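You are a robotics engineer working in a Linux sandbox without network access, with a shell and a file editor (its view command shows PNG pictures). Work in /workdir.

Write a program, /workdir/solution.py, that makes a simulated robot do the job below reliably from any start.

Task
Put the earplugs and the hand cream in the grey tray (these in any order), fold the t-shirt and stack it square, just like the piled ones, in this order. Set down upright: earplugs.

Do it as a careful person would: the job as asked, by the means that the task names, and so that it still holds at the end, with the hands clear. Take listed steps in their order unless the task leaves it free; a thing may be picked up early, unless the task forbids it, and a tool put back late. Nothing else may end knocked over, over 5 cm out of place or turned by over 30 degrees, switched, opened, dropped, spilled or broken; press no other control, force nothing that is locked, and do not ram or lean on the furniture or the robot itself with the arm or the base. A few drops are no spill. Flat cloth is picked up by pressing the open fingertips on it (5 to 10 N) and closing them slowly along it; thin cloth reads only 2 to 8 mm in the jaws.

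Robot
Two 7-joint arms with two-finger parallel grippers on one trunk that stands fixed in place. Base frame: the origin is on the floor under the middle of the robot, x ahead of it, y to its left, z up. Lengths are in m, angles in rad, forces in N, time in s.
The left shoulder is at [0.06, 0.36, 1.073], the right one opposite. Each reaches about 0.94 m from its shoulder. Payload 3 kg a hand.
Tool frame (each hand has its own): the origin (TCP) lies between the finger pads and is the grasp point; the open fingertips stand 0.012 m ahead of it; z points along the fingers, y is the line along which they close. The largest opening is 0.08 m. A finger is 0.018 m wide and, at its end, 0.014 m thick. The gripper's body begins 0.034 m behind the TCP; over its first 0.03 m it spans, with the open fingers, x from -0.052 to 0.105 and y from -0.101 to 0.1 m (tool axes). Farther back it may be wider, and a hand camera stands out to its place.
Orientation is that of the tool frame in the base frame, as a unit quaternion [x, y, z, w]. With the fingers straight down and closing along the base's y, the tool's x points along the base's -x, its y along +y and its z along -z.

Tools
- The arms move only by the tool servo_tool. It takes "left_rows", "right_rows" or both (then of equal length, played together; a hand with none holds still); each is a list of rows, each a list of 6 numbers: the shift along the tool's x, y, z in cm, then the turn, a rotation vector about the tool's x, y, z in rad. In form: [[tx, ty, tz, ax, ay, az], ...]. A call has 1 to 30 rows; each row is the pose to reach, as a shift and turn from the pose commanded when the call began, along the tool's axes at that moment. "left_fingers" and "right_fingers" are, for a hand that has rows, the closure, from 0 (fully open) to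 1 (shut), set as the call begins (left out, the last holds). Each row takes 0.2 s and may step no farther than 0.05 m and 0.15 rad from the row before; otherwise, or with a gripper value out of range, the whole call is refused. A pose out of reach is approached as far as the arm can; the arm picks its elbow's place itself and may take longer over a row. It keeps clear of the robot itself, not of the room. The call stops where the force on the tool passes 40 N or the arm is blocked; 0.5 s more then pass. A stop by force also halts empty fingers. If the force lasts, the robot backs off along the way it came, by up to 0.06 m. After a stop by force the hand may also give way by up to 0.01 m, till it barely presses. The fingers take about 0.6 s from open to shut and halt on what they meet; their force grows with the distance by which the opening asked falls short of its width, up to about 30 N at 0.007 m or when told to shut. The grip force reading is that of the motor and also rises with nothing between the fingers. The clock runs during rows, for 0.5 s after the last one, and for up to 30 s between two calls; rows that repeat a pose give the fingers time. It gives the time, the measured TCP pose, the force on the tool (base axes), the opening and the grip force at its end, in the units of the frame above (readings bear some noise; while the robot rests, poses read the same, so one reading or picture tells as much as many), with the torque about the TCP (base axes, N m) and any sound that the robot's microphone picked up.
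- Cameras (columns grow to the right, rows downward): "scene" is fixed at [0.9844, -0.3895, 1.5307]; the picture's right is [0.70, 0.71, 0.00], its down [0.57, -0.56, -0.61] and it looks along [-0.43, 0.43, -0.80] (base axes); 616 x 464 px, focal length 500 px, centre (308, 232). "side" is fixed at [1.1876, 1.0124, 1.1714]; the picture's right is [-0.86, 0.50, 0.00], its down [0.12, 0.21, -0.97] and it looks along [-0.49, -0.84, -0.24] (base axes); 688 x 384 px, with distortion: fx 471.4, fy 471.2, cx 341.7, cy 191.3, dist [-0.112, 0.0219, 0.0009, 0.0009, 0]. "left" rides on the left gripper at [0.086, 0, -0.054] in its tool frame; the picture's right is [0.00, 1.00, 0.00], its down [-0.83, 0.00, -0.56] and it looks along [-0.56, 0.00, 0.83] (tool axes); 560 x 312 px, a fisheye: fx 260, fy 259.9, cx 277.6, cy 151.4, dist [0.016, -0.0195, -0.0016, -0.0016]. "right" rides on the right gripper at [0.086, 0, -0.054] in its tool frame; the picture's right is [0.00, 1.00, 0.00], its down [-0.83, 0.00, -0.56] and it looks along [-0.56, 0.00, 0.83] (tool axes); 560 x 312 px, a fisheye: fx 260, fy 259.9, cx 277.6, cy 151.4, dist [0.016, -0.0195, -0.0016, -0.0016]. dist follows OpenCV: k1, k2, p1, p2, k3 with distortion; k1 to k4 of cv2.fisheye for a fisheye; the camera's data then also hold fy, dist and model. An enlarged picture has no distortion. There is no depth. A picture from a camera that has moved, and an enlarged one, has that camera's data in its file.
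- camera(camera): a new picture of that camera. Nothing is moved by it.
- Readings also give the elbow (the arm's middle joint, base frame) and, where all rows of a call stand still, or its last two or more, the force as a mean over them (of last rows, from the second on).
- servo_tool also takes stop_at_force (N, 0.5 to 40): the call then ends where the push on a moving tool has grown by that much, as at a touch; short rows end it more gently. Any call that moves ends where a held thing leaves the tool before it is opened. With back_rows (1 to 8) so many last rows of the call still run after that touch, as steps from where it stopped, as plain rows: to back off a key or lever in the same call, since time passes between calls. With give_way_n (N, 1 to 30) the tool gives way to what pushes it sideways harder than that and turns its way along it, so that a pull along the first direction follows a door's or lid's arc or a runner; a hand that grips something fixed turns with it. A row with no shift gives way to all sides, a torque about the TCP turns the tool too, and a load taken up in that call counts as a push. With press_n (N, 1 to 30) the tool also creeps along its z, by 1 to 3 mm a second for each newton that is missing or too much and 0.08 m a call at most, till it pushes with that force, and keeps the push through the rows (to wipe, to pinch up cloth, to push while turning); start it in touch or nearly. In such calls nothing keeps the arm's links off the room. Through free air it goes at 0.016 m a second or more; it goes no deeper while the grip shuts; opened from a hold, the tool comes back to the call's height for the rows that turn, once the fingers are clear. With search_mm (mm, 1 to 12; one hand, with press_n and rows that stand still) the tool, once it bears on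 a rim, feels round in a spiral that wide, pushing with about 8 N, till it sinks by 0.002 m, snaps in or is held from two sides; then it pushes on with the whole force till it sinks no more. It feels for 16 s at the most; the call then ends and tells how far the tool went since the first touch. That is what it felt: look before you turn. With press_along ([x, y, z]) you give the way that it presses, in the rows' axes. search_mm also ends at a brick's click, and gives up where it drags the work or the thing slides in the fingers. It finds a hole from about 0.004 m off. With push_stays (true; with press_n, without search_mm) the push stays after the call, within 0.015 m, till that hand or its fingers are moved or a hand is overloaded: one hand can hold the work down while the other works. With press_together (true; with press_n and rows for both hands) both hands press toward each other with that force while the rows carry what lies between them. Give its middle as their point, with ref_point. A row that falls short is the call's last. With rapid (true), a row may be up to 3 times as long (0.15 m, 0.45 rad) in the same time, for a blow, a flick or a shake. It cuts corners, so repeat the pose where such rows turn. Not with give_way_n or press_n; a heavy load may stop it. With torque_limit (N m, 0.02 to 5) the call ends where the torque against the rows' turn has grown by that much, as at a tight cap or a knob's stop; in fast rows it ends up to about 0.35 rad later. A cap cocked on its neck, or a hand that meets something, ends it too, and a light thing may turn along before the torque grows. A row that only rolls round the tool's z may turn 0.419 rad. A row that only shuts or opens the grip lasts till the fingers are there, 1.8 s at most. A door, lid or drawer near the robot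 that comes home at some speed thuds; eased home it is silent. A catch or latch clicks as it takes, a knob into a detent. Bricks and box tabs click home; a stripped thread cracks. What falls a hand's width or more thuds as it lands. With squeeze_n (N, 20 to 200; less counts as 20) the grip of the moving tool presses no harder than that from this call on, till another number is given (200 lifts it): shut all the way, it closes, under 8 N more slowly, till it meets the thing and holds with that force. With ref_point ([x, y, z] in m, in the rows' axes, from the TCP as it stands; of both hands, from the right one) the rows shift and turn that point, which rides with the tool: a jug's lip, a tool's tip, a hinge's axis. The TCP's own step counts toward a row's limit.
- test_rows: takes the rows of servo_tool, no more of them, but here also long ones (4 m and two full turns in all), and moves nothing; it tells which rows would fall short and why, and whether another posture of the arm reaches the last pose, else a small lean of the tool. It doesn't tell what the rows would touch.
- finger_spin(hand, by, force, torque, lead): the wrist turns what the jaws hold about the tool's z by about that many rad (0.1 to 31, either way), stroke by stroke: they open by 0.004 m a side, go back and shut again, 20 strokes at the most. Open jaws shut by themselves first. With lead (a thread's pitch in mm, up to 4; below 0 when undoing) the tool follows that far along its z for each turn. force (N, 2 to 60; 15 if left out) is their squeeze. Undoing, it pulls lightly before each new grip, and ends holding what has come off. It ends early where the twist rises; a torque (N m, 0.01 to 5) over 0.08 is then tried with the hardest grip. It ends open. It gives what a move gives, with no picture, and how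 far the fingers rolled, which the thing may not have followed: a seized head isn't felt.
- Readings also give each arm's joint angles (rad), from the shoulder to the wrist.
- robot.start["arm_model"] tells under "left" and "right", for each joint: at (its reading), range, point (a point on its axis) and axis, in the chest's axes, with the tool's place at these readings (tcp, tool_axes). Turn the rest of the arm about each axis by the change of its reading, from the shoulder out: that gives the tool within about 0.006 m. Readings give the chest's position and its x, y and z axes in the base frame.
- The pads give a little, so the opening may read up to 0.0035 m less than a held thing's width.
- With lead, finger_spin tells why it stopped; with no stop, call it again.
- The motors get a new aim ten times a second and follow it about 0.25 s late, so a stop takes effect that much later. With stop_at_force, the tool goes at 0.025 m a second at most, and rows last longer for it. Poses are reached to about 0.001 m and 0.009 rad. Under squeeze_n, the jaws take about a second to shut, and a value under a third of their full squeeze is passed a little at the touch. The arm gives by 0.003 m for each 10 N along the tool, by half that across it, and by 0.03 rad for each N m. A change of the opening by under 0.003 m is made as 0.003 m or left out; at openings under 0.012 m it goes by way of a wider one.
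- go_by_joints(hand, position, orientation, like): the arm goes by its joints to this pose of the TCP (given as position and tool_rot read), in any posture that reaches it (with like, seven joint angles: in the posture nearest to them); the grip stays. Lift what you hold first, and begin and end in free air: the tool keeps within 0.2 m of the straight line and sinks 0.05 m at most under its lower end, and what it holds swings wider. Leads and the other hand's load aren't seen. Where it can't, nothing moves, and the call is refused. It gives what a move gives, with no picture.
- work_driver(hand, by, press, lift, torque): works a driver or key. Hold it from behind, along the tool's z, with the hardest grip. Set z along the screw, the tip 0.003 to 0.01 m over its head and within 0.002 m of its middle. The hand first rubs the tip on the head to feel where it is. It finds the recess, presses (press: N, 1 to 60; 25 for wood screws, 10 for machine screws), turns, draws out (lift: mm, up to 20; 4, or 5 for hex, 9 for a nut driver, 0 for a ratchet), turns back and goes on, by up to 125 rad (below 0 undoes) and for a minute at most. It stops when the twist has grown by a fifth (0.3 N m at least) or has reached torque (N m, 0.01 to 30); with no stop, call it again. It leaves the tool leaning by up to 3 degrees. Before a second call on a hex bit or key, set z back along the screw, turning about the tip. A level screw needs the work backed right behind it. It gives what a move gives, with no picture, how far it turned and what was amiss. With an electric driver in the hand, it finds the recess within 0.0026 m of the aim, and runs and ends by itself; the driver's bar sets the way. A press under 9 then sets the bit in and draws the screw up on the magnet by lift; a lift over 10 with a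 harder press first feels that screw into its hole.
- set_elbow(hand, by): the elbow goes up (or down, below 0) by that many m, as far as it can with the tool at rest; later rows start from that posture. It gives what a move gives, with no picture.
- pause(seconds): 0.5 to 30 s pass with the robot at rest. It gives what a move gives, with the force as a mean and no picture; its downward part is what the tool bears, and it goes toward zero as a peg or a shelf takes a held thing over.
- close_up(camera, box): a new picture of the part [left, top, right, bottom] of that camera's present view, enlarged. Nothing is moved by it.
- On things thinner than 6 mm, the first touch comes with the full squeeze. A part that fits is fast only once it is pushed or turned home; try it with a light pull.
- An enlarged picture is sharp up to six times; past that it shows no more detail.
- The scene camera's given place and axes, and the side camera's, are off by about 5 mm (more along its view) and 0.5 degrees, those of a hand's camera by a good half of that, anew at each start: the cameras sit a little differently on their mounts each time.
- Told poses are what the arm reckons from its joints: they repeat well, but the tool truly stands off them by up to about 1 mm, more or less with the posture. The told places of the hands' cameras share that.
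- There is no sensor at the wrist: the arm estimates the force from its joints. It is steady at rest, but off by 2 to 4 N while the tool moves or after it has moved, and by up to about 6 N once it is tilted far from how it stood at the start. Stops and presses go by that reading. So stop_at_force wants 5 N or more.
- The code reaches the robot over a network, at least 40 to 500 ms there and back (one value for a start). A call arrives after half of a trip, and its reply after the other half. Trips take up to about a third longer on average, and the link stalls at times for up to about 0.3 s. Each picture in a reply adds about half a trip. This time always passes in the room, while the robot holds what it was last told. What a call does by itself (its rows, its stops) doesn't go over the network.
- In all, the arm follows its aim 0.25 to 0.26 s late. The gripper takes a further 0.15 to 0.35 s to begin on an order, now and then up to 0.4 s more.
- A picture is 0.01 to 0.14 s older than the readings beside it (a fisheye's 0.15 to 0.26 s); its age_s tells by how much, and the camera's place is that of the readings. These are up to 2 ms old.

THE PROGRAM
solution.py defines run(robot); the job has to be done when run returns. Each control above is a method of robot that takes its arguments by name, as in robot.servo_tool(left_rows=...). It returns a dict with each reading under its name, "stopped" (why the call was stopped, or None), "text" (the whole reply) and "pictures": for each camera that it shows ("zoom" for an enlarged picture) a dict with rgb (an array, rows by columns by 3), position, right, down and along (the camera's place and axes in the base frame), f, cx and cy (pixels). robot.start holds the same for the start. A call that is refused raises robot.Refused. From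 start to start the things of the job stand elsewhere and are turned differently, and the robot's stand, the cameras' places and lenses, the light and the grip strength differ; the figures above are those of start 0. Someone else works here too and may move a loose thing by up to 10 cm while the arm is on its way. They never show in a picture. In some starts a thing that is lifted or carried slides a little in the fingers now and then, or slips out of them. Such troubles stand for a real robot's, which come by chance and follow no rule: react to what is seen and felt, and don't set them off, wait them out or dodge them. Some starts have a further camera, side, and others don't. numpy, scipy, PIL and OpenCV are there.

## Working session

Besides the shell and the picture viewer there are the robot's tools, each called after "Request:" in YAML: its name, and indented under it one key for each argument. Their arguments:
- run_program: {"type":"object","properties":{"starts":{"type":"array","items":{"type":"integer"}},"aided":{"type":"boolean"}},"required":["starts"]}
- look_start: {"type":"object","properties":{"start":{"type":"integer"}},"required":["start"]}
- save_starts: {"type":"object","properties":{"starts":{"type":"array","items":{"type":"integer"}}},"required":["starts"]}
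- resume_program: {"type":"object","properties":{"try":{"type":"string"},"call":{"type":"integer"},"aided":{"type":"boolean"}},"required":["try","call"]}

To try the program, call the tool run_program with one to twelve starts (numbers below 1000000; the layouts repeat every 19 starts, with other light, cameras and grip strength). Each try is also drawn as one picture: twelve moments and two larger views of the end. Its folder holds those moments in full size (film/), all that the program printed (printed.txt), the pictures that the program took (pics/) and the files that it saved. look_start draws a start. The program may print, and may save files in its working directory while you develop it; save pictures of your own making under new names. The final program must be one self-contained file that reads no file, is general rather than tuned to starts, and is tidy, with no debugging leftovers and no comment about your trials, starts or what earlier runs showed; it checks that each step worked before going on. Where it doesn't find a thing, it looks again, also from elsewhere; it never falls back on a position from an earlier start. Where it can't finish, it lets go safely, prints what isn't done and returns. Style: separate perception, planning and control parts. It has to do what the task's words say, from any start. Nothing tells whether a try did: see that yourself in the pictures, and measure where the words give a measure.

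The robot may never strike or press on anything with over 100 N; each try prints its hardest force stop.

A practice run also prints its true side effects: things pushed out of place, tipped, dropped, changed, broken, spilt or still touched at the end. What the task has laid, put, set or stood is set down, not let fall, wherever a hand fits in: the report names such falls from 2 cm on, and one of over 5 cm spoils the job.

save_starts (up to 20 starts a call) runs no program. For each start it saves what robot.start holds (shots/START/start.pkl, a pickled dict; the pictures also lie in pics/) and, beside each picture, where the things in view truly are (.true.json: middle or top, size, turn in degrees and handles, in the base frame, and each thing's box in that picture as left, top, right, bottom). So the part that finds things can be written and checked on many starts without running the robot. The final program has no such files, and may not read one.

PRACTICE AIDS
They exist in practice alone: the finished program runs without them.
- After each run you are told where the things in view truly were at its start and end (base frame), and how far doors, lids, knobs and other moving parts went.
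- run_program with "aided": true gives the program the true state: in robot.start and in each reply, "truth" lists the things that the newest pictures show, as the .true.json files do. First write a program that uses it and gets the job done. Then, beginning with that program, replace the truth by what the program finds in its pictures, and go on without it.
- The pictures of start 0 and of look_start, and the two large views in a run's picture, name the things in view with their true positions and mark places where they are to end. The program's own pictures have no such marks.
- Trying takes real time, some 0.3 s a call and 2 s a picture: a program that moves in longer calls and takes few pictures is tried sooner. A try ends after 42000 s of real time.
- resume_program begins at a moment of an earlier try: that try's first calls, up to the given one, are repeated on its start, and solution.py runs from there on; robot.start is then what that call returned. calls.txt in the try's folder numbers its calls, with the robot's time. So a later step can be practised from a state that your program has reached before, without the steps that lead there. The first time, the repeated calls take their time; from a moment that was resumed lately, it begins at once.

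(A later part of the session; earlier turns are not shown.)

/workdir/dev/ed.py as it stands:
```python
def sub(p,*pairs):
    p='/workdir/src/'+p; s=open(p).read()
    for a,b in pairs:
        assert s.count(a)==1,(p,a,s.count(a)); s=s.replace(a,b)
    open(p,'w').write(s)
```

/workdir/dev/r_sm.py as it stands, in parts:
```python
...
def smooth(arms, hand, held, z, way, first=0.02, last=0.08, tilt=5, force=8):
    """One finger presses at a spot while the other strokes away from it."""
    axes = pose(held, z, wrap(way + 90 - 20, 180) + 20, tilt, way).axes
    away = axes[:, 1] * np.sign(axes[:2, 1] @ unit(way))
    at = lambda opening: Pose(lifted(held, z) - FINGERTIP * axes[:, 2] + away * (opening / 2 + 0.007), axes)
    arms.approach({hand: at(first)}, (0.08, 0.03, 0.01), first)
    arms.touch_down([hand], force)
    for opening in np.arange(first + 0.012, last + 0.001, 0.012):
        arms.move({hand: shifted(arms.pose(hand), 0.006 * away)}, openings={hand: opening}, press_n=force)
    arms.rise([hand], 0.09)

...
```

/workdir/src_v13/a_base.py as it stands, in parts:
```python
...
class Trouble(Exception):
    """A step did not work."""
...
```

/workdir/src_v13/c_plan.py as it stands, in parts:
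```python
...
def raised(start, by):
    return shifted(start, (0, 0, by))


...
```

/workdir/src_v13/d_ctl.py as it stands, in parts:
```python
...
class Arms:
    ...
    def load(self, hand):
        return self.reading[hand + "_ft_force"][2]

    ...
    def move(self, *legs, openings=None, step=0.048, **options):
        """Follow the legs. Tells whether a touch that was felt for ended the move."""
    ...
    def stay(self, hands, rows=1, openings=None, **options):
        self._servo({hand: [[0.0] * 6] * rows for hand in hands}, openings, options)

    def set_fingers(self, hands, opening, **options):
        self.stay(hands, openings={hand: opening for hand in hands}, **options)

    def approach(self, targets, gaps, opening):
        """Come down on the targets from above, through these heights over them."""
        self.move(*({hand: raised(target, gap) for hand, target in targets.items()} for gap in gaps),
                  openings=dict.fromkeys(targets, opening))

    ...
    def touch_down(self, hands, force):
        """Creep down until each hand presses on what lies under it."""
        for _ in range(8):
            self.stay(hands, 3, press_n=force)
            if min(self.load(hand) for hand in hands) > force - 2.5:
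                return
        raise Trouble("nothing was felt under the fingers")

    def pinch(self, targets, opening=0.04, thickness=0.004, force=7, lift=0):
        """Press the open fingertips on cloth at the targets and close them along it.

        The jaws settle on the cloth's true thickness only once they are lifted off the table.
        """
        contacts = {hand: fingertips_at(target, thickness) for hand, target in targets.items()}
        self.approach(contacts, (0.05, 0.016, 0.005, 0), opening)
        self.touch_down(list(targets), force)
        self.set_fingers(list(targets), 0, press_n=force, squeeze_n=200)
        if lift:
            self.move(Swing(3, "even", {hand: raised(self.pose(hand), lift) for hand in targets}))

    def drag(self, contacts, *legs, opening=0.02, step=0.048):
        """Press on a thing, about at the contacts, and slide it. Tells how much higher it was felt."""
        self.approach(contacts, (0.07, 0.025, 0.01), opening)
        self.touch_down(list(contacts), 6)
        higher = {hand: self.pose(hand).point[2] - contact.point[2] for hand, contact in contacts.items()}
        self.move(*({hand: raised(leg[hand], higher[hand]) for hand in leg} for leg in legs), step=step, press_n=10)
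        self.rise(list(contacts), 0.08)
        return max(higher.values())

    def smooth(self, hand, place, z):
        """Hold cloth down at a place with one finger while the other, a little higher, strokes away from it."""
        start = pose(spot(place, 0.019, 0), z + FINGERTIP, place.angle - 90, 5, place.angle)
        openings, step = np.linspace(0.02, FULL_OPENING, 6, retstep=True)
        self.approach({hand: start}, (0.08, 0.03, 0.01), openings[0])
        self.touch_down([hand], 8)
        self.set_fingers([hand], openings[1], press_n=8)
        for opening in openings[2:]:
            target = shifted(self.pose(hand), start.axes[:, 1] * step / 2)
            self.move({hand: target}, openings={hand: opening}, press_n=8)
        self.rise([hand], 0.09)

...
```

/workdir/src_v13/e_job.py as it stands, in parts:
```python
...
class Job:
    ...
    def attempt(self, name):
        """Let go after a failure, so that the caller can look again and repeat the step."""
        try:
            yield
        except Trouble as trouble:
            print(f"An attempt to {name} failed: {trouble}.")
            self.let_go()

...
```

```bash
cd /workdir; cat src/e_job.py; cat dev/r_fetch.py; cat dev/ed.py
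```

```text
# ------------------------------------------------------------------------------------- the job

HOLDS_CLOTH, HOLDS_TWO_LAYERS, HOLDS_FOUR_LAYERS = 0.0015, 0.003, 0.0058
CUFF_HALF_SPAN, SHOULDER_HALF_SPAN = 0.338, 0.18
LOWER_HALF, HEM_MARGIN = 0.31, 0.038
FOLDING_Y = 0.045
GATHERED_BY_REPEAT = 0.013
# Where to look from in turn: shifts along x and y, and the share of the first height.
SEARCH_VIEWS = ((0, 0, 1), (0.05, -0.1, 1), (-0.03, 0.1, 1), (-0.04, 0, 0.6), (-0.04, -0.15, 0.6), (0.06, 0, 0.6))


class Job:
    """The steps of the job; each looks before it acts and checks what came of it."""

    def __init__(self, robot):
        self.robot, self.arms = robot, Arms(robot)
        self.bench = Bench(ROUGH_BENCH_HEIGHT, None, None)
        self.mount_shift = {hand: np.zeros(3) for hand in HANDS}
        self.pile = self.pile_home = self.tray = self.tray_home = None
        self.pile_height = ROUGH_PILE_HEIGHT

    def let_go(self):
        """Put down what the hands hold and take them clear."""
        arms, z = self.arms, self.bench.z
        hanging = {hand: arms.pose(hand) for hand in HANDS
                   if HOLDS_CLOTH <= arms.opening(hand) < 0.012 and arms.pose(hand).point[2] > z + 0.15}
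        with suppress(Trouble):
            arms.stay(HANDS, openings={hand: 0.04 for hand in HANDS if arms.opening(hand) < HOLDS_CLOTH})
            if 0.02 < arms.opening("left") < 0.06 and arms.reading["left_grip_force"] > 5:
                arms.lower("left", z + 0.022)
            elif hanging:
                middle = np.mean([held.point for held in hanging.values()], 0)
                y = np.clip(middle[1], -0.05, 0.1)
                way = np.array([(0.15, 0, 0.6), (0.25, 0, 0.4), (0.2, 0, 0.13)]) + (self.bench.front, y, z)
                arms.move(*({hand: shifted(held, point - middle) for hand, held in hanging.items()} for point in way))
        with suppress(Trouble):
            arms.stay(HANDS, openings={hand: arms.opening(hand) + 0.025 for hand in HANDS})
            arms.move({hand: raised(arms.pose(hand), max(0, z + 0.16 - arms.pose(hand).point[2])) for hand in HANDS})

    @contextmanager
    def attempt(self, name):
        """Let go after a failure, so that the caller can look again and repeat the step."""
        try:
            yield
        except Trouble as trouble:
            print(f"An attempt to {name} failed: {trouble}.")
            self.let_go()

    def insist(self, name, step):
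        for _ in range(2):
            with self.attempt(name):
                return step()
        raise Trouble(f"it was not possible to {name}")

    # Looking

    def picture(self, hand):
        data = self.robot.camera(camera=hand)["pictures"][hand]
        return Picture(data, self.arms.opening(hand), self.bench.z, self.mount_shift[hand])

    def look_from(self, height, **spots):
        """Take the named hands, open, above these spots and get a picture from each."""
        self.arms.move({hand: reaching(hand, np.asarray(xy), self.bench.z + height, 0) for hand, xy in spots.items()},
                       openings={hand: FULL_OPENING for hand in spots})
        for hand in spots:
            self.arms.unwind(hand)
        return [self.picture(hand) for hand in spots]

    def search(self, name, hand, around, find, height=0.42):
        """Look for a thing from above a spot and, if it does not show, from elsewhere."""
        for *shift, scale in SEARCH_VIEWS:
            found = find(*self.look_from(max(0.2, height * scale), **{hand: np.add(around, shift)}))
            if found:
                return found
        raise Trouble(f"the {name} was not found")

    def see_pile(self, expected):
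        around = np.clip(expected.centre[0] - 0.14, 0.5, 0.64), max(expected.centre[1], -0.68)
        self.pile = self.search("pile", "right", around, lambda picture: follow_pile(
            picture, self.bench, self.pile._replace(place=expected), self.pile_height))
        return self.pile.place

    def see_shirt(self, name, y, find):
        """Look for a feature of the shirt with both hands and, if it does not show, from elsewhere."""
        for x, apart, height in ((0.56, 0.17, 0.36), (0.62, 0.2, 0.42), (0.53, 0.15, 0.3)):
            pictures = self.look_from(height, left=(x, y + apart), right=(x, y - apart))
            outlines = cloth_outlines(pictures, self.bench, 0.004, pile=self.pile)
            found = outlines and find(outlines[0], pictures)
            if found:
                return found, outlines[0]
        raise Trouble(f"the shirt's {name} was not found")

    def survey(self):
        """Calibrate the hand cameras and measure the table and the pile."""
        for x, height in ((0.6, 0.40), (0.56, 0.43), (0.62, 0.36)):
            pictures = self.look_from(height, left=(x, 0.25), right=(x, -0.55))
            shifts = [find_mount_shift(picture, self.arms.pose(hand)) for hand, picture in zip(HANDS, pictures)]
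            if all(shift is not None for shift in shifts):
                break
        self.mount_shift.update({hand: shift for hand, shift in zip(HANDS, shifts) if shift is not None})
        self.bench = self.search("table", "left", (0.53, 0.25), lambda picture: find_bench([picture], self.bench.z))
        bare = find_bare_spot([self.picture("left")], self.bench)
        self.arms.move({"left": pose(bare, self.bench.z + 0.1)}, openings={"left": 0.02})
        self.arms.move({"left": pose(bare, self.bench.z + 0.025)}, stop_at_force=8)
        self.arms.move({"left": raised(self.arms.pose("left"), -0.03)}, step=0.0015, stop_at_force=6)
        self.arms.touch_down(["left"], 9)
        self.bench = self.bench._replace(z=self.arms.pose("left").point[2] - FINGERTIP)
        self.arms.rise(["left"], 0.12)
        self.pile = self.search("pile", "right", (0.62, -0.58), lambda picture: find_pile(picture, self.bench), 0.46)
        self.pile_home = self.pile.place

    # Jars and tray

    def see_jars(self):
        """Look for the tray and the jars. Tells how the jars lie and where there is cloth."""
        jars, trays, cloth = dict.fromkeys(JARS), [], []

        def find(picture):
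            jars.update({jar: find_jar(picture, self.bench, jar) for jar in JARS if not jars[jar]})
            trays.extend(filter(None, [find_tray(picture, self.bench)]))
            cloth.extend(cloth_outlines([picture], self.bench, 0.01))
            return trays and all(jars.values())

        y = max(self.bench.left - 0.33, self.tray.centre[1] - 0.05 if self.tray else 0)
        self.search("tray or a jar", "left", (0.62, y), find, 0.36)
        self.tray = trays[0]
        for jar in self.waiting(jars):
            if jar.plain:  # Only a look from right above tells whether it lies flat or on its rim.
                self.arms.move({"left": reaching("left", jars[jar].centre - [0, 0.025], self.bench.z + 0.25, -90)})
                jars[jar] = find_jar(self.picture("left"), self.bench, jar) or jars[jar]
        return jars, cloth

    def waiting(self, jars):
        """The jars that do not yet stand in the tray."""
        return [jar for jar, lie in jars.items() if lie.tip or not in_tray(jar, lie.centre, self.tray)]

    def fill_tray(self):
        """Handle one jar at a time, looking anew each time, until both stand in the tray."""
        for _ in range(12):
            jars, cloth = self.see_jars()
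            if not self.waiting(jars):
                return
            jar = self.waiting(jars)[0]
            with self.attempt(f"move the {jar.name}"):
                if jars[jar].tip:
                    self.stand_up(jar, jars[jar])
                else:
                    self.put_in_tray(jar, jars, cloth)
        raise Trouble("the jars did not get into the tray")

    def pick(self, jar, lie, grasp, by_ends=False):
        """Take a jar, checking on the way that it is still there. Tells where it was taken."""
        arms = self.arms
        width, opening = (jar.height, jar.height + 0.02) if by_ends else (2 * jar.radius, FULL_OPENING)
        for gap, leeway in ((0.12, 0.025), (0.055, 0.012)):
            arms.move({"left": raised(grasp, gap)}, openings={"left": opening})
            seen = find_jar(self.picture("left"), self.bench, jar, lie)
            if not seen or distance(seen.centre, lie.centre) > leeway:
                raise Trouble("it is no longer where it was")
            grasp, lie = shifted(grasp, np.append(seen.centre - lie.centre, 0)), seen
        arms.move({"left": raised(grasp, 0.035)})
        if not arms.lower("left", grasp.point[2]):
            raise Trouble("the fingers met something")
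        arms.set_fingers(["left"], 0, squeeze_n=25)
        if abs(arms.opening("left") - width) > 0.009:
            raise Trouble("the grasp missed")
        return grasp

    def put_in_tray(self, jar, jars, cloth):
        """Carry a standing jar over the tray's wall and set it down; if that fails, take it back."""
        arms, other = self.arms, next(other for other in JARS if other != jar)
        slot = plan_slot(jar, self.tray, other, jars[other].centre)
        walls = evenly(np.repeat(rectangle(self.tray, TRAY_LENGTH, TRAY_WIDTH), 5, 0))
        obstacles = np.vstack([jars[other].centre + other.radius * unit(np.arange(0, 360, 30)), walls, *cloth])
        plan = plan_jar_move(jars[jar].centre, slot, self.bench.z + jar.grip, obstacles)
        if plan is None:
            raise Trouble("it is out of reach")
        grasp, goal = self.pick(jar, jars[jar], plan[0]), plan[1]
        for start, end in ((grasp, goal), (goal, grasp)):
            arms.move(*plan_carry(start, end, other, jars[other].centre), step=0.025)
            if arms.lower("left", end.point[2], slack=0.016):
                break
        arms.release(["left"], arms.opening("left") + 0.012, (0, 0, 0.1))

    def stand_up(self, jar, lie):
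        """Take a fallen jar one step toward standing: to a bare corner, or through a quarter turn there."""
        arms, z = self.arms, self.bench.z + jar.radius
        corner = np.array([self.bench.front + 0.1, self.bench.left - 0.1])
        if lie.tip == 180:
            grasp = self.pick(jar, lie, reaching("left", lie.centre, self.bench.z + jar.grip, -90))
            goal = pose(corner, z + 0.014, 180, 60, 0)
        elif distance(lie.centre, corner) > 0.06 or abs(lie.angle) > 25:
            yaw = wrap(lie.angle + 135, 180) - 45
            grasp = self.pick(jar, lie, reaching("left", lie.centre, z + 0.016, yaw), by_ends=True)
            goal = pose(corner, z + 0.012, yaw - lie.angle)
        else:
            grasp = self.pick(jar, lie, pose(spot(lie, jar.height / 2 - 0.013, 0), z, lie.angle + 180))
            height = unit(jar.tilt) @ (jar.radius, jar.height - 0.013) - 0.005
            goal = pose(corner, self.bench.z + height, 180, jar.tilt, 0)
        lift = 0.042 if distance(lie.centre, corner) > 0.06 else 0.025
        arms.move({"left": raised(grasp, lift)}, {"left": raised(goal, lift)}, step=0.03)
        arms.lower("left", goal.point[2])
        arms.release(["left"], arms.opening("left") + 0.02, -0.06 * goal.axes[:, 2])
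        arms.rise(["left"], 0.1)

    def slide_tray(self, goal):
        """Slide the tray by one of its walls, so slowly that the jars in it stay as they stand."""
        arms = self.arms
        for _ in range(6):
            jars, _ = self.see_jars()
            if distance(self.tray.centre, goal.centre) < 0.02 and abs(self.tray.angle - goal.angle) < 10:
                return
            point = plan_tray_hold(self.tray, jars)
            hold, target = (pose(spot(tray, *point), self.bench.z + 0.021, tray.angle) for tray in (self.tray, goal))
            with self.attempt("slide the tray"):
                arms.approach({"left": hold}, (0.1, 0.04), 0.028)
                if arms.lower("left", hold.point[2]):
                    arms.set_fingers(["left"], 0, squeeze_n=20)
                    arms.move({"left": raised(target, arms.pose("left").point[2] - target.point[2])}, step=0.002)
                    self.tray = goal
                arms.release(["left"], 0.025, (0, 0, 0.1))
        raise Trouble("the tray could not be slid")

    def clear_tray_away(self):
        self.tray_home = self.tray
        aside = np.array([np.clip(self.tray.centre[0], 0.66, 0.76), min(self.bench.left - 0.06, 0.47)])
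        self.slide_tray(Place(aside, 0))
        self.fill_tray()

    def return_tray(self):
        self.slide_tray(self.tray_home)
        self.fill_tray()

    # Pile

    def fetch_pile(self, left_limit):
        """Slide the pile to where both hands reach it, keeping it to the right of a limit."""
        goal = Place(np.array([self.bench.front + 0.095, -0.43]), -68)
        place = self.see_pile(self.pile.place)
        for _ in range(6):
            turn = wrap(goal.angle - place.angle)
            if distance(place.centre, goal.centre) < 0.015 and abs(turn) < 7:
                return
            aim = goal._replace(angle=place.angle + turn * (abs(turn) > 5))
            with self.attempt("slide the pile"):
                way = plan_drag(self.pile, aim, self.bench, left_limit)
                z = self.bench.z + self.pile_height + FINGERTIP
                self.pile_height += self.arms.drag(*({"right": pose(finger.centre, z, finger.angle)} for finger in way))
                place = aim
            place = self.see_pile(place)
        raise Trouble("the pile could not be slid")

    def return_pile(self):
        """Push the pile home by its rim, since pressing on it would shift the shirt that it carries."""
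        home, bare = self.pile_home, self.pile
        if misplacement(self.see_pile(bare.place), bare.place) < 0.05:
            self.pile = bare
        for _ in range(5):
            miss = misplacement(self.pile.place, home)
            plans = [plan_push(self.pile, home, way) for way in (0, -90)]
            fingers, end = min(plans, key=lambda plan: misplacement(plan[1], home))
            note("push", self.pile.place, fingers[0], fingers[-1], end, "home", home)
            if miss < 0.02 or misplacement(end, home) > miss - 0.008:
                break
            with self.attempt("push the pile"):
                self.arms.push("right", fingers, self.bench.z)
            self.see_pile(end)
        if misplacement(self.pile.place, home) > 0.045:
            raise Trouble("the pile could not be put back")

    # Shirt

    def check_hold(self, hands=HANDS, least=HOLDS_CLOTH):
        for hand in hands:
            if self.arms.opening(hand) < least:
                raise Trouble(f"the {hand} hand does not hold the cloth")

    def pinch(self, targets, deeper, least=HOLDS_CLOTH, opening=0.04, wider=0, **options):
        """Pinch the cloth. A hand with too few layers tries again, deeper or wider; tells how often."""
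        if any(target.point[0] < self.bench.front + 0.01 for target in targets.values()):
            raise Trouble("the cloth hangs over the table's edge")
        for repeats, enough in enumerate((least, least, least, 0.7 * least, HOLDS_CLOTH)):
< truncated lines 283-311 >
...e robot."""
        arms, z, front, y = self.arms, self.bench.z, self.bench.front, self.lane()
        left, right = self.see_cuffs()
        way = min(left, right, key=lambda corner: corner.point[0]).inward
        at_left, at_right = spot(Place(left.point, way), 0.039, 0.014), spot(Place(right.point, way), 0.012, 0.012)
        arms.move({"left": pose(at_left + [-0.07, 0.33], z + 0.21, way - 47, 12)}, openings={"left": 0.04})
        self.pinch({"right": pose(at_right, z, way - 27)}, {"right": 0.01 * unit(way + 45)}, thickness=0.008)
        arms.move({"right": pose(at_right + [0.008, -0.052], z + 0.11, way - 27, 30, 80)})
        self.pinch({"left": pose(at_left, z, way - 47, 12)}, {"left": 0.01 * unit(way)})
        wide = CUFF_HALF_SPAN
        arms.move({"left": pose((0.62, at_left[1] + 0.13), z + 0.26, -35, 30),
                   "right": pose((0.66, at_right[1] - 0.07), z + 0.26, 10, 30)},
                  {"left": pose((0.62, y + 0.18), z + 0.51, -25, 45),
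                   "right": pose((0.62, y - wide), z + 0.51, 0, 45)},
                  {"left": pose((0.56, y + wide), z + 0.66, -15, 55),
                   "right": pose((0.56, y - wide), z + 0.66, -5, 55)})
        self.check_hold()
        path = ((3, front - 0.05, 0.59, wide, 45), (5, front - 0.05, 0.36, wide, 30), (8, 0.84, 0.24, wide, 30),
                (3, 0.89, 0.33, wide, 40), (6, 0.87, 0.07, 0.30, 22))
        arms.move(*(Swing(rows, "even", abreast(straight_ahead(y), x, z + height, half_span, tilt, (None, None)))
                    for rows, x, height, half_span, tilt in path))
        self.check_hold()
        arms.release(HANDS, 0.06)

    def take_edge(self, place, points, force=7):
        """Pinch both layers at two points of an edge that faces the robot. Tells the half span that keeps it taut."""
        targets = {hand: pose(point, self.bench.z, place.angle + yaw)
                   for hand, point, yaw in zip(HANDS, points, (-90, 90))}
        deeper = dict.fromkeys(HANDS, 0.002 * unit(place.angle))
        self.pinch(targets, deeper, HOLDS_TWO_LAYERS, wider=0.004, force=force, lift=0.02)
        return distance(*(self.arms.pose(hand).point for hand in HANDS)) / 2 + 0.003

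    def swing(self, line, half_span, *path):
        """Carry the cloth between both hands through (rows, pace, distance along the line, height, tilt)."""
        self.arms.move(*(Swing(rows, pace, abreast(line, along, self.bench.z + height, half_span, tilt))
                         for rows, pace, along, height, tilt in path))
        self.check_hold()

    def turn_over(self):
        """Lift the shirt by its hem and lay it down, other side up, with its collar toward the robot."""
        line, clear = straight_ahead(self.lane()), self.bench.front - 0.06
        (hem, length), _ = self.see_shirt("hem", self.lane(), lambda outline, _: find_hem(outline))
        note("hem edge", hem, length)
        half_span = self.take_edge(hem, spot(hem, 0.03, np.array([1, -1]) * (length / 2 - 0.015)))
        self.swing(line, half_span, (7, "start", 0.62, 0.36, 10), (7, "stop", 0.58, 0.72, 40))
        self.swing(line, half_span, (3, "soft", clear, 0.68, 35), (6, "soft", clear, 0.31, 10),
                   (10, "soft", 0.86, 0.45, 40), (2, "even", 0.86, 0.45, 40), (10, "soft", 0.86, 0.06, 15))
        self.arms.release(HANDS, 0.05)

    def fold_in_half(self):
        """Lift the shirt by its shoulders, lay its lower half down and the upper half back over it."""
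        hem_goal = self.bench.front + 0.045
        collar, outline = self.see_shirt("collar", self.lane(), lambda outline, _: find_collar(outline))
        note("collar", collar)
        sides = np.array([1, -1]) * SHOULDER_HALF_SPAN
        inset = 0.034 + np.nanmedian([extent(outline, collar, side)[0] for side in sides])
        half_span = self.take_edge(collar, spot(collar, inset, sides), force=9)
        drag_height = 0.394 - 1.25 * (inset - 0.085)
        for leeway in (0.02, 0.02, 0.025, 0.03, 0.05):
            hem = self.lay_lower_half(half_span, drag_height)
            note("hem", hem.centre[0] if hem else 0.5, hem, "inset", inset, "height", drag_height)
            if hem and hem.centre[0] < hem_goal + leeway:
                fold = hem._replace(centre=hem.centre + [LOWER_HALF, 0])
                self.lay_shoulders(half_span, fold, inset)
                return self.hang_out(fold)
            drag_height += max((hem_goal - hem.centre[0]) / 3, -0.02) if hem else 0.008
        raise Trouble("the hem could not be laid")

    def lay_lower_half(self, half_span, drag_height):
        """Draw the hanging shirt over the table's edge and begin to fold it back. Tells how the hem lies."""
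        line, clear = straight_ahead(FOLDING_Y), self.bench.front - 0.06
        self.swing(line, half_span, (7, "start", 0.62, 0.36, 10), (7, "stop", 0.58, 0.70, 40))
        self.swing(line, half_span, (3, "soft", clear, 0.66, 35), (6, "soft", clear, 0.22, 10),
                   (8, "soft", 0.87, 0.20, 30), (5, "soft", 0.87, drag_height, 40))
        self.swing(line, half_span, (3, "start", 0.89, 0.31, 35), (2, "stop", 0.925, 0.27, 35),
                   (7, "soft", 0.76, 0.17, 0))
        return find_laid_hem([self.picture(hand) for hand in HANDS], self.bench, FOLDING_Y)

    def lay_shoulders(self, half_span, fold, inset):
        """Bring the shoulders down briskly, so that the collar swings out ahead of them, and let go.

        The fold mirrors a slant of the lower half, so the hands turn by nearly twice that slant.
        """
        line, end = fold._replace(angle=1.6 * fold.angle), inset - LOWER_HALF - 0.018
        self.swing(line, half_span, (2, "soft", end + 0.085, 0.16, 0))
        self.swing(line, half_span, (2, "even", end - 0.005, 0.10, 0), (1, "even", end, 0.03, 0),
                   (2, "even", end, 0.024, 0))
        self.arms.release(HANDS, 0.04)

    def hang_out(self, fold):
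        """Slide the halved shirt partly over the table's edge and back, so that its wrinkles fall out."""
        stops = [Place(np.array([self.bench.front + hem + LOWER_HALF, FOLDING_Y]), 0) for hem in (-0.125, HEM_MARGIN)]
        self.arms.drag(*({hand: fingertips_at(pose(spot(place, -0.07, across), self.bench.z, 0, 14), 0.001)
                          for hand, across in zip(HANDS, (0.15, -0.17))} for place in (fold, *stops)),
                       opening=0.04, step=0.0135)

    def see_half(self):
        """The halved shirt's middle line, from its print away from its collar, and its outline."""
        logo, outline = self.see_shirt("print", FOLDING_Y, lambda outline, pictures: find_print(
            pictures, outline, self.bench.z + 0.01))
        collar = find_collar(outline)
        in_line_with_print = collar and abs(local(logo, collar.centre)[1]) < 0.025
        middle = logo._replace(angle=heading(logo.centre - collar.centre)) if in_line_with_print else logo
        note("half", collar, logo, middle.angle, [extent(outline, middle, across) for across in (0.135, -0.135)])
        length = np.ptp(extent(outline, middle, self.pile.width / 2))
        if abs(middle.angle) > 12 or not abs(length - self.pile.length) < 0.05:
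            raise Trouble("the shirt does not lie folded in half")
        return middle, outline

    def take_crease(self, middle, outline):
        """Pinch the halved shirt at both ends of its left crease, one hand at a time as the arms come close.

        Tells the two points and how much more cloth each hand has gathered by repeating its pinch.
        """
        arms, z, crease = self.arms, self.bench.z, self.pile.width / 2
        hem = self.bench.front + HEM_MARGIN - spot(middle, 0, crease)[0]
        far = spot(middle, extent(outline, middle, crease)[1] - 0.025, crease + 0.008)
        nears = spot(middle, hem + np.array([0.048, 0.04, 0.032, 0.024]), crease + 0.002)
        lean = next((tilt for tilt in range(12, 40, 2)
                     if stretch("left", pose(far, z + 0.016, -180, tilt, 0)) < FULL_STRETCH), 40)
        arms.move(Swing(8, "start", {"left": pose((0.68, 0.25), z + 0.26, -100, 5, -20),
                                     "right": pose((0.55, -0.15), z + 0.3, 0, 5)}),
                  Swing(7, "stop", {"left": pose(far, z + 0.1, -180, lean, 0),
                                    "right": pose(nears[0] - [0.03, 0.24], z + 0.14, 0, 20)}))
        left_repeats = self.pinch({"left": pose(far, z, -180, lean, 0)}, {"left": -0.005 * unit(middle.angle)},
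                                  least=0.0036, opening=0.05, thickness=0.008, force=9)
        arms.move({"left": pose(far - [0.005, 0], z + 0.052, -180, 34, -62)})
        for near in nears:
            if arms.gets_to("right", pose(near - [0.02, 0.07], z + 0.08, 0, 20), pose(near, z + 0.075, 0, 20)):
                break
        right_repeats = self.pinch({"right": pose(near, z, 0, 20)}, {"right": (0, 0)},
                                   least=HOLDS_FOUR_LAYERS, opening=0.05, wider=0.01, thickness=0.008, force=9)
        return near, far, GATHERED_BY_REPEAT * np.array([left_repeats, right_repeats])

    def fold_onto_pile(self, middle, outline):
        """Lift the halved shirt along its left crease and lay it on the pile with both sides under."""
        arms, z, pile = self.arms, self.bench.z, self.pile
        near, far, gathered = self.take_crease(middle, outline)
        half_span = distance(near, far) / 2 + 0.003
        arms.move(Swing(5, "soft", {"left": pose(far - [0, 0.02], z + 0.12, -180, 34, -55),
                                    "right": pose(near - [0.003, 0.02], z + 0.12, 0, 28, 25)}),
                  Swing(8, "start", in_line(np.array([0.70, 0.06]), 30, z + 0.36, half_span, 20)),
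                  Swing(9, "stop", in_line(np.array([0.62, -0.12]), 85, z + 0.64, half_span, 35)))
        self.check_hold()
        alongs = 0.025 - pile.length / 2 + np.array([0, 2 * half_span])

        def over_pile(tilt, insets, heights, ahead=0):
            """Each hand so far in from the pile's right edge and so high above it; both ahead toward its collar."""
            points = spot(pile.place, alongs + ahead, np.subtract(insets, pile.width / 2))
            return {hand: reaching(hand, point, z + self.pile_height + height, pile.place.angle + yaw, tilt, 0.70)
                    for hand, point, height, yaw in zip(HANDS, points, heights, (0, 180))}

        # The sleeve lands first, nearer the collar, and keeps the hanging side stretched while that is
        # drawn onto the pile; a slack side would roll up at its doubled lower end.
        above = over_pile(30, (0.02, 0.025), (0.56, 0.55) - gathered, 0.045)
        arms.move(Swing(9, "soft", above), Swing(4, "even", above))
        arms.move(Swing(4, "start", over_pile(28, (0.04, 0.06), 0.45 - gathered, 0.045)),
                  Swing(4, "even", over_pile(26, (0.105, 0.125), (0.365, 0.37) - gathered, -0.025)),
                  Swing(9, "stop", over_pile(20, (0.333, 0.32), (0.294, 0.277) - gathered, 0.005)))
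        arms.move(Swing(12, "soft", over_pile(0, (0.015, 0.038) + gathered, (0.04, 0.04))))
        self.check_hold()
        arms.release(HANDS, 0.04, np.append(-0.02 * unit(pile.place.angle + 30), 0.08))
        self.pile_height += 0.022
        clear = {"left": pose((0.5, 0.2), z + 0.36), "right": pose((0.52, pile.place.centre[1]), z + 0.41)}
        arms.move(Swing(9, "soft", clear), openings=dict.fromkeys(HANDS, FULL_OPENING))

    def smooth_corner(self):
        """Stroke out the bulge that forms where the two folds cross, at the pile's lower left corner."""
        place, length, width = self.pile
        for from_end, from_side, way in ((0.115, 0.05, 165), (0.075, 0.06, 148)):
            held = Place(spot(place, from_end - length / 2, width / 2 - from_side), place.angle + way)
            self.arms.smooth("right", held, self.bench.z + self.pile_height)

    def lies_square(self):
        """Whether the shirt keeps to the pile's edges and shows its print straight and in the middle."""
        place, length, width = self.pile

        def find(picture):
            outlines = cloth_outlines([picture], self.bench, self.pile_height, Grid.around(place.centre, 0.3, 0.002))
            logo = outlines and find_print([picture], outlines[0], self.bench.z + self.pile_height + 0.01)
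            return logo and (logo, outlines[0])

        around = np.clip(place.centre[0] - 0.1, 0.5, 0.66), max(place.centre[1], -0.68)
        logo, outline = self.search("stacked shirt", "right", around, find)
        along, across = local(place, outline)
        overhang = max(abs(along).max() - length / 2, abs(across).max() - width / 2)
        note("square", overhang, local(place, logo.centre), wrap(logo.angle - place.angle, 180))
        off_middle, skew = abs(local(place, logo.centre)[1]), abs(wrap(logo.angle - place.angle, 180))
        return overhang < 0.035 and off_middle < 0.025 and skew < 10

    def stack_shirt(self):
        self.clear_tray_away()
        self.insist("spread the shirt", self.spread)
        self.insist("turn the shirt over", self.turn_over)
        self.insist("fold the shirt in half", self.fold_in_half)
        middle, outline = self.see_half()
        self.fetch_pile(outline[:, 1].min())
        self.fold_onto_pile(middle, outline)
        self.smooth_corner()
        if not self.lies_square():
            print("Not done: the t-shirt is on the pile, but it does not lie square.")


def note(*values):
    print(*values)


def run(robot):
    job = Job(robot)
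    steps = [("find the table and the pile", job.survey),
             ("put the earplugs and the hand cream in the tray", job.fill_tray),
             ("fold the t-shirt and stack it", job.stack_shirt),
             ("put the tray back", job.return_tray),
             ("put the pile back", job.return_pile)]
    for index, (_, step) in enumerate(steps):
        try:
            step()
        except Trouble as trouble:
            job.let_go()
            print(f"Stopped, since {trouble}. Not done: " + "; ".join(name for name, _ in steps[index:]) + ".")
            return
def dev(robot):
    job = Job(Spy(robot))
    job.bench = Bench(0.7403, 0.536, 0.498)
    job.pile = Box(Place(np.array([0.782, -0.708]), -0.3), 0.33, 0.27); job.pile_home = job.pile.place
    LOG([k for k in robot.start], robot.start.get('text'))
    job.arms.stay(['right'], 3)
    LOG([k for k in job.arms.reading], job.arms.reading['text'])
    job.mount_shift['right'] = find_mount_shift(job.picture('right'), job.arms.pose('right'))
    keep(job, 'x')
    inner = Job.see_pile; count = []
    def see_pile(job, e):
        out = inner(job, e); note('pile', out, job.pile_height); count.append(1)
        if len(count) > 3: raise KeyError
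        return out
    Job.see_pile = see_pile
    job.fetch_pile(-0.23)
def sub(p,*pairs):
    p='/workdir/src/'+p; s=open(p).read()
    for a,b in pairs:
        assert s.count(a)==1,(p,a,s.count(a)); s=s.replace(a,b)
    open(p,'w').write(s)
```

```bash
cd /workdir; sed -n 275,315p src/e_job.py; ls runs | tail -5; cut -c1-260 runs/100_start272/log.txt | head -80; cat dev/wrap.py
```

```text
            if self.arms.opening(hand) < least:
                raise Trouble(f"the {hand} hand does not hold the cloth")

    def pinch(self, targets, deeper, least=HOLDS_CLOTH, opening=0.04, wider=0, **options):
        """Pinch the cloth. A hand with too few layers tries again, deeper or wider; tells how often."""
        if any(target.point[0] < self.bench.front + 0.01 for target in targets.values()):
            raise Trouble("the cloth hangs over the table's edge")
        for repeats, enough in enumerate((least, least, least, 0.7 * least, HOLDS_CLOTH)):
            self.arms.pinch(targets, opening, **options)
            targets = {hand: shifted(target, np.append(deeper[hand], 0))
                       for hand, target in targets.items() if self.arms.opening(hand) < max(enough, HOLDS_CLOTH)}
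            if not targets:
                return repeats
            opening = min(opening + wider, 0.07)
            self.arms.release(list(targets), opening, (0, 0, 0.04))
        raise Trouble("the cloth could not be pinched")

    def lane(self):
        """The middle of the free stretch of table between the pile and the tray."""
        pile_edge = rectangle(*self.pile)[:, 1].max()
        return np.clip((pile_edge + self.tray.centre[1] - TRAY_WIDTH / 2) / 2, -0.01, 0.03)

    def see_cuffs(self):
        def find_roughly(picture):
            outlines = cloth_outlines([picture], self.bench, 0.006, pile=self.pile)
            return outlines and find_cuffs(outlines[0])

        def find_closely(picture):
            outlines = cloth_outlines([picture], self.bench, 0.006, Grid.around(middle, 0.2, 0.001), self.pile)
            return outlines and find_cuffs(outlines[0])

        rough = self.search("shirt's cuffs", "right", (0.56, self.pile.place.centre[1] + 0.42), find_roughly, 0.3)
        middle = (rough[0].point + rough[1].point) / 2
        return self.search("shirt's cuffs", "right", middle - [0.04, 0], find_closely, 0.2)

    def spread(self):
        """Lift the shirt by its cuffs and lay it down with its hem toward the robot."""
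        arms, z, front, y = self.arms, self.bench.z, self.bench.front, self.lane()
        left, right = self.see_cuffs()
        way = min(left, right, key=lambda corner: corner.point[0]).inward
        at_left, at_right = spot(Place(left.point, way), 0.039, 0.014), spot(Place(right.point, way), 0.012, 0.012)
099_start278
099_start279
099_start280
099_start281
100_start272
['stopped', 'text', 'time_s', 'left_position', 'left_tool_rot', 'left_ft_force', 'left_wrist_torque', 'left_opening', 'left_grip_force', 'left_joint angles', 'left_elbow', 'right_position', 'right_tool_rot', 'right_ft_force', 'right_wrist_torque', 'right_openi
left_position: [0.5608, 0.2148, 1.1009]
left_tool_rot: [0.0, 1.0, 0.0, 0.001]
left_ft_force: [0.7, -1.2, 0.9]
left_wrist_torque: [0.25, -0.03, 0.18]
left_opening: 0.08
left_grip_force: 0.1
left_joint angles: [0.176, -0.101, 0.103, 2.108, 0.01, 1.133, 0.276]
left_elbow: [0.1079, 0.343, 1.3961]
right_position: [0.6399, -0.6785, 1.161]
right_tool_rot: [0.002, 1.0, -0.001, -0.001]
right_ft_force: [0.9, -0.4, 1.7]
right_wrist_torque: [-0.23, -0.09, 0.02]
right_opening: 0.0797
right_grip_force: 0.0
right_joint angles: [-0.489, 0.335, -0.016, 1.388, 0.002, 1.421, -0.501]
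right_elbow: [0.2201, -0.4459, 1.344]
chest position: [0.0002, -0.0001, 1.073]
chest axes: [[1.0, 0.0, -0.0001], [0.0, 1.0, 0.0], [0.0001, 0.0, 1.0]]
[1] dev<<module><_run_code 3 t=230.0 w=16782 | r 0.640,-0.678,1.161 F1,-0,2 o79.7 g0 q-0.5,0.3,-0.0,1.4,0.0,1.4,-0.5
['stopped', 'text', 'time_s', 'left_position', 'left_tool_rot', 'left_ft_force', 'left_mean force', 'left_wrist_torque', 'left_opening', 'left_grip_force', 'left_joint angles', 'left_elbow', 'right_position', 'right_tool_rot', 'right_ft_force', 'right_mean for
left_position: [0.5608, 0.2147, 1.1009]
left_tool_rot: [0.0, 1.0, 0.0, 0.001]
left_ft_force: [0.5, -1.3, 0.9]
left_mean force: [0.55, -1.25, 0.95]
left_wrist_torque: [0.26, -0.06, 0.15]
left_opening: 0.08
left_grip_force: 0.0
left_joint angles: [0.176, -0.101, 0.103, 2.108, 0.01, 1.133, 0.276]
left_elbow: [0.1079, 0.343, 1.3961]
right_position: [0.6399, -0.6785, 1.1605]
right_tool_rot: [0.002, 1.0, -0.001, -0.002]
right_ft_force: [0.8, -0.3, 1.7]
right_mean force: [0.81, -0.34, 1.72]
right_wrist_torque: [-0.24, -0.1, 0.03]
right_opening: 0.0797
right_grip_force: 0.1
right_joint angles: [-0.489, 0.335, -0.016, 1.388, 0.002, 1.421, -0.501]
right_elbow: [0.2199, -0.4469, 1.3439]
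right joints allow a turn about the tool's z of: [2.618, -3.142]
chest position: [0.0001, -0.0001, 1.073]
chest axes: [[1.0, 0.0, 0.0], [0.0, 1.0, 0.0], [0.0, 0.0, 1.0]]
[2] dev<<module><_run_code right t=None w=16783
      T hem 0.571,-0.205,0.742 0.579,0.226,0.750 cuff 0.720,0.335,0.741 0.714,-0.198,0.747 neck 0.535,0.038,0.741 top 0.775 C 0.884,-0.206 0.869,0.254 0.576,0.253 0.571,-0.205
      T folded work t-shirt 0.806,-0.713,0.769 -90.0
      T folded work t-shirt 0.812,-0.722,0.749 -93.0
STATE x 2 {'bench': Bench(z=0.7403, front=0.536, left=0.498), 'mount_shift': {'left': np.array([0., 0., 0.]), 'right': np.array([-0.00382888, -0.00013142,  0.00260207])}, 'pile': Box(place=Place(centre=np.array([ 0.782, -0.708]), angle=-0.3), length=0.33, widt
[3] search<see_pile<see_pile 1 t=231.0 w=16784 | r 0.640,-0.680,1.161 F-2,-2,3 o79.7 g0 q-0.5,0.3,-0.0,1.4,0.0,1.4,-0.5
[4] search<see_pile<see_pile right t=None w=16785
      T hem 0.571,-0.205,0.742 0.579,0.226,0.750 cuff 0.720,0.335,0.741 0.714,-0.198,0.747 neck 0.535,0.038,0.741 top 0.775 C 0.884,-0.206 0.869,0.254 0.576,0.253 0.571,-0.205
      T folded work t-shirt 0.806,-0.713,0.769 -90.0
      T folded work t-shirt 0.812,-0.722,0.749 -93.0
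   # pile Place(centre=array([ 0.783, -0.714]), angle=np.float64(-0.6467912312210873)) 0.035
[5] approach<drag<fetch_pile 9 t=233.6 w=16787 | r 0.673,-0.713,0.797 F-2,-1,3 o19.8 g0 q-0.5,0.8,0.0,1.5,-0.0,0.8,-1.0
[6] touch_down<drag<fetch_pile 3 t=234.8 w=16789 | r 0.672,-0.714,0.795 F-1,0,3 o19.8 g0 q-0.5,0.9,0.0,1.5,-0.0,0.8,-1.0
[7] touch_down<drag<fetch_pile 3 t=236.0 w=16790 | r 0.673,-0.714,0.793 F-1,1,4 o19.8 g0 q-0.5,0.9,0.0,1.5,-0.0,0.8,-1.0
[8] drag<fetch_pile<dev 24 t=241.4 w=16799 | r 0.590,-0.330,0.788 F2,-7,9 o20.5 g2 q0.2,0.5,-0.1,2.3,0.1,0.4,0.5
[9] rise<drag<fetch_pile 2 t=242.3 w=16801 | r 0.589,-0.328,0.865 F-0,-1,1 o19.8 g0 q0.3,0.3,-0.2,2.3,0.1,0.6,0.6
[10] search<see_pile<see_pile 7 t=244.3 w=16802 | r 0.499,-0.430,1.161 F-2,-0,1 o79.7 g0 q0.2,-0.4,-0.3,2.2,-0.1,1.3,-0.1
[11] search<see_pile<see_pile right t=None w=16803
      T hem 0.571,-0.205,0.742 0.579,0.226,0.750 cuff 0.720,0.335,0.741 0.714,-0.198,0.747 neck 0.535,0.038,0.741 top 0.775 C 0.884,-0.206 0.869,0.254 0.576,0.253 0.571,-0.205
      T folded work t-shirt 0.653,-0.499,0.769 -161.0
      T folded work t-shirt 0.644,-0.504,0.749 -164.0
   # pile Place(centre=array([ 0.634, -0.487]), angle=np.float64(-72.9397135118347)) 0.0407
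[12] approach<drag<fetch_pile 9 t=247.0 w=16805 | r 0.636,-0.488,0.803 F1,-0,3 o19.8 g0 q0.1,0.6,-0.3,2.1,0.3,0.6,-0.4
[13] touch_down<drag<fetch_pile 3 t=248.2 w=16806 | r 0.636,-0.488,0.801 F0,-1,5 o19.8 g0 q0.1,0.6,-0.3,2.1,0.3,0.5,-0.4
[14] drag<fetch_pile<dev 4 t=249.5 w=16807 | r 0.631,-0.430,0.794 F0,-0,4 o19.8 g0 q0.1,0.6,-0.2,2.1,0.3,0.5,-0.3
[15] rise<drag<fetch_pile 2 t=250.5 w=16808 | r 0.632,-0.430,0.874 F-1,0,1 o19.8 g0 q0.2,0.4,-0.3,2.1,0.2,0.7,-0.2
[16] search<see_pile<see_pile 7 t=252.5 w=16809 | r 0.501,-0.430,1.161 F1,-1,1 o80.0 g0 q0.2,-0.4,-0.3,2.2,-0.1,1.3,-0.1
[17] search<see_pile<see_pile right t=None w=16810
      T hem 0.571,-0.205,0.742 0.579,0.226,0.750 cuff 0.720,0.335,0.741 0.714,-0.198,0.747 neck 0.535,0.038,0.741 top 0.775 C 0.884,-0.206 0.869,0.254 0.576,0.253 0.571,-0.205
      T folded work t-shirt 0.653,-0.499,0.769 -161.0
      T folded work t-shirt 0.644,-0.504,0.749 -164.0
   # pile Place(centre=array([ 0.633, -0.488]), angle=np.float64(-74.10678924838336)) 0.0488
[18] approach<drag<fetch_pile 10 t=255.4 w=16812 | r 0.665,-0.511,0.811 F-0,1,2 o19.5 g0 q0.1,0.6,-0.3,1.9,0.3,0.6,-0.4
[19] touch_down<drag<fetch_pile 3 t=256.6 w=16813 | r 0.665,-0.511,0.808 F0,-1,3 o19.5 g0 q0.1,0.6,-0.3,1.9,0.3,0.6,-0.4
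[20] touch_down<drag<fetch_pile 3 t=257.7 w=16813 | r 0.665,-0.511,0.806 F-0,-1,4 o19.5 g0 q0.1,0.6,-0.3,1.9,0.3,0.6,-0.4
[21] drag<fetch_pile<dev 5 t=259.3 w=16814 | r 0.665,-0.451,0.798 F-0,-1,2 o19.5 g0 q0.1,0.6,-0.3,2.0,0.3,0.6,-0.4
[22] rise<drag<fetch_pile 2 t=260.5 w=16815 | r 0.665,-0.451,0.878 F0,-2,2 o19.5 g0 q0.2,0.5,-0.3,2.0,0.2,0.7,-0.3
[23] search<see_pile<see_pile 7 t=262.5 w=16817 | r 0.500,-0.430,1.160 F-0,-0,2 o79.4 g0 q0.2,-0.4,-0.3,2.2,-0.1,1.3,-0.1


# ---- DEV WRAPPER
import time as _time, traceback as _tb, sys as _sys, pickle as _pk, base64 as _b64


def LOG(*a):
    with open('log.txt', 'a') as f:
        print(*a, file=f)


def note(*a):
    with np.printoptions(precision=3, suppress=True, linewidth=200):
        LOG('   #', *[round(x, 4) if isinstance(x, float) else x for x in a])


_print = print
def print(*a, **k):
    _print(*a, **k)
    if 'file' not in k: LOG('   PRINT', *a)


class Spy:
    def __init__(s, robot, n=0):
        s.r, s.start, s.Refused, s.n, s.cpu = robot, robot.start, robot.Refused, n, _time.process_time()

    def __getattr__(s, name):
        def call(**a):
            cpu = _time.process_time() - s.cpu
            rep = getattr(s.r, name)(**a)
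            s.n += 1
            fr, who = _sys._getframe(1), []
            while fr and len(who) < 3:
                if fr.f_code.co_name not in ('_servo', '<listcomp>', '<genexpr>', '<lambda>', '<dictcomp>', 'move', 'stay', 'picture', 'look_from', 'run'): who.append(fr.f_code.co_name)
                fr = fr.f_back
            f = lambda v, n=3: ','.join(f'{x:.{n}f}' for x in v)
            o = f"[{s.n}] {'<'.join(who)} {a.get('camera') or len(a.get('left_rows') or a.get('right_rows') or [])} t={rep.get('time_s')} w={_time.time() % 100000:.0f}" + (f' cpu={cpu:.1f}' if cpu > 0.5 else '')
            for h in HANDS:
                if h + '_rows' in a: o += f" | {h[0]} {f(rep[h + '_position'])} F{f(rep[h + '_ft_force'], 0)} o{rep[h + '_opening'] * 1000:.1f} g{rep[h + '_grip_force']:.0f}" + (' q' + f(rep[h + '_joint angles'], 1) if QLOG else '')
                if a.get('hand') == h: o += f" | {name} {h[0]} {f(rep[h + '_position'])} q{f(rep[h + '_joint angles'], 1)}"
            if rep.get('stopped'): o += ' STOP ' + str(rep['stopped'])[:90]
            if 'camera' in a:
                for t in rep.get('truth') or []:
                    if 'neck' in t: o += f"\n      T hem {f(t['own_corners'][0])} {f(t['own_corners'][1])} cuff {f(t['own_corners'][2])} {f(t['own_corners'][3])} neck {f(t['neck'])} top {t['top_z']} C {' '.join(f(c[:2]) for c in t['corners'])}"
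                    elif 'centre' in t and TRUTH and any(k in t['name'] for k in TRUTH): o += f"\n      T {t['name']} {f(t['centre'])} {t.get('yaw')}"
            LOG(o)
            s.cpu = _time.process_time()
            return rep
        return call


def keep(job, tag, **more):
    state = {k: v for k, v in vars(job).items() if k not in ('robot', 'arms', 'cams')}
    LOG(f'STATE {tag} {job.robot.n} ' + repr(dict(state, **more)).replace('\n', ' ').replace('np.float64', '').replace('array(', 'np.array('))


def restore(job, state):
    vars(job).update(state)


TRUTH = ('folded',)
QLOG = True
_final_run = run


def run(robot):
    try:
        dev(robot)
    except Exception:
        LOG(_tb.format_exc())
        _print(_tb.format_exc().strip().split("\n")[-1])


def after(name, extra=None):
    inner = getattr(Job, name)
    def outer(job, *a, **k):
        out = inner(job, *a, **k)
        if extra: extra(job)
        keep(job, name, **({'OUT': out} if out is not None and name != 'see_half' else {}))
        return out
    outer.__code__ = outer.__code__.replace(co_name='run')
    setattr(Job, name, outer)


def scene(job): job.robot.camera(camera='scene')
def top(job):
    c = job.pile.place.centre
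    job.look_from(0.42, right=(np.clip(c[0] - 0.1, 0.5, 0.66), max(c[1], -0.68)))
def hooks():
    for n in ('survey', 'fill_tray', 'clear_tray_away', 'spread', 'turn_over', 'fold_in_half', 'see_half', 'fetch_pile', 'return_tray', 'return_pile'): after(n)
    after('take_crease'); after('fold_onto_pile'); after('lies_square')
```

```bash
cd /workdir; cat > /tmp/e.py <<'EOF'
exec(open('/workdir/dev/ed.py').read())
sub('d_ctl.py',
("        for _ in range(8):\n            self.stay(hands, 3, press_n=force)", "        for _ in range(12):\n            self.stay(hands, 3, press_n=force)"),
('''        raise Trouble("nothing was felt under the fingers")

''', '''        raise Trouble("nothing was felt under the fingers")

    def land(self, targets, gaps, opening, force):
        """Come down and press on the targets. Tells how much was added for what the arms read in free air."""
        self.approach(targets, gaps, opening)
        tare = float(np.clip(max(self.load(hand) for hand in targets) - 1.5, 0, 3))
        self.touch_down(list(targets), force + tare)
        return tare

'''),
('''        self.approach(contacts, (0.05, 0.016, 0.005, 0), opening)
        self.touch_down(list(targets), force)
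        self.set_fingers(list(targets), 0, press_n=force, squeeze_n=200)
''', '''        tare = self.land(contacts, (0.05, 0.016, 0.005, 0), opening, force)
        self.set_fingers(list(targets), 0, press_n=force + tare, squeeze_n=200)
'''),
('''        self.approach(contacts, (0.07, 0.025, 0.01), opening)
        self.touch_down(list(contacts), 6)
''', '''        tare = self.land(contacts, (0.07, 0.025, 0.01), opening, 8)
'''),
('''        self.move(*({hand: raised(leg[hand], higher[hand]) for hand in leg} for leg in legs), step=step, press_n=10)
''', '''        self.move(*({hand: raised(leg[hand], higher[hand]) for hand in leg} for leg in legs),
                  step=step, press_n=10 + tare)
'''),
('''        self.approach({hand: start}, (0.08, 0.03, 0.01), openings[0])
        self.touch_down([hand], 8)
        self.set_fingers([hand], openings[1], press_n=8)
''', '''        force = 8 + self.land({hand: start}, (0.08, 0.03, 0.01), openings[0], 8)
        self.set_fingers([hand], openings[1], press_n=force)
'''),
("openings={hand: opening}, press_n=8)", "openings={hand: opening}, press_n=force)"),
)
sub('e_job.py',
('''            self.arms.smooth("right", held, self.bench.z + self.pile_height)
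''','''            with self.attempt("smooth the shirt"):
                self.arms.smooth("right", held, self.bench.z + self.pile_height)
'''))
EOF
python3 /tmp/e.py && diff -r src src_v13 | head -80; ./build.sh r_fetch
```

```text
diff -r src/d_ctl.py src_v13/d_ctl.py
95c95
<         for _ in range(12):
---
>         for _ in range(8):
101,107d100
<     def land(self, targets, gaps, opening, force):
<         """Come down and press on the targets. Tells how much was added for what the arms read in free air."""
<         self.approach(targets, gaps, opening)
<         tare = float(np.clip(max(self.load(hand) for hand in targets) - 1.5, 0, 3))
<         self.touch_down(list(targets), force + tare)
<         return tare
< 
114,115c107,109
<         tare = self.land(contacts, (0.05, 0.016, 0.005, 0), opening, force)
<         self.set_fingers(list(targets), 0, press_n=force + tare, squeeze_n=200)
---
>         self.approach(contacts, (0.05, 0.016, 0.005, 0), opening)
>         self.touch_down(list(targets), force)
>         self.set_fingers(list(targets), 0, press_n=force, squeeze_n=200)
121c115,116
<         tare = self.land(contacts, (0.07, 0.025, 0.01), opening, 8)
---
>         self.approach(contacts, (0.07, 0.025, 0.01), opening)
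>         self.touch_down(list(contacts), 6)
123,124c118
<         self.move(*({hand: raised(leg[hand], higher[hand]) for hand in leg} for leg in legs),
<                   step=step, press_n=10 + tare)
---
>         self.move(*({hand: raised(leg[hand], higher[hand]) for hand in leg} for leg in legs), step=step, press_n=10)
132,133c126,128
<         force = 8 + self.land({hand: start}, (0.08, 0.03, 0.01), openings[0], 8)
<         self.set_fingers([hand], openings[1], press_n=force)
---
>         self.approach({hand: start}, (0.08, 0.03, 0.01), openings[0])
>         self.touch_down([hand], 8)
>         self.set_fingers([hand], openings[1], press_n=8)
136c131
<             self.move({hand: target}, openings={hand: opening}, press_n=force)
---
>             self.move({hand: target}, openings={hand: opening}, press_n=8)
diff -r src/e_job.py src_v13/e_job.py
482,483c482
<             with self.attempt("smooth the shirt"):
<                 self.arms.smooth("right", held, self.bench.z + self.pile_height)
---
>             self.arms.smooth("right", held, self.bench.z + self.pile_height)
1522 solution.py
```

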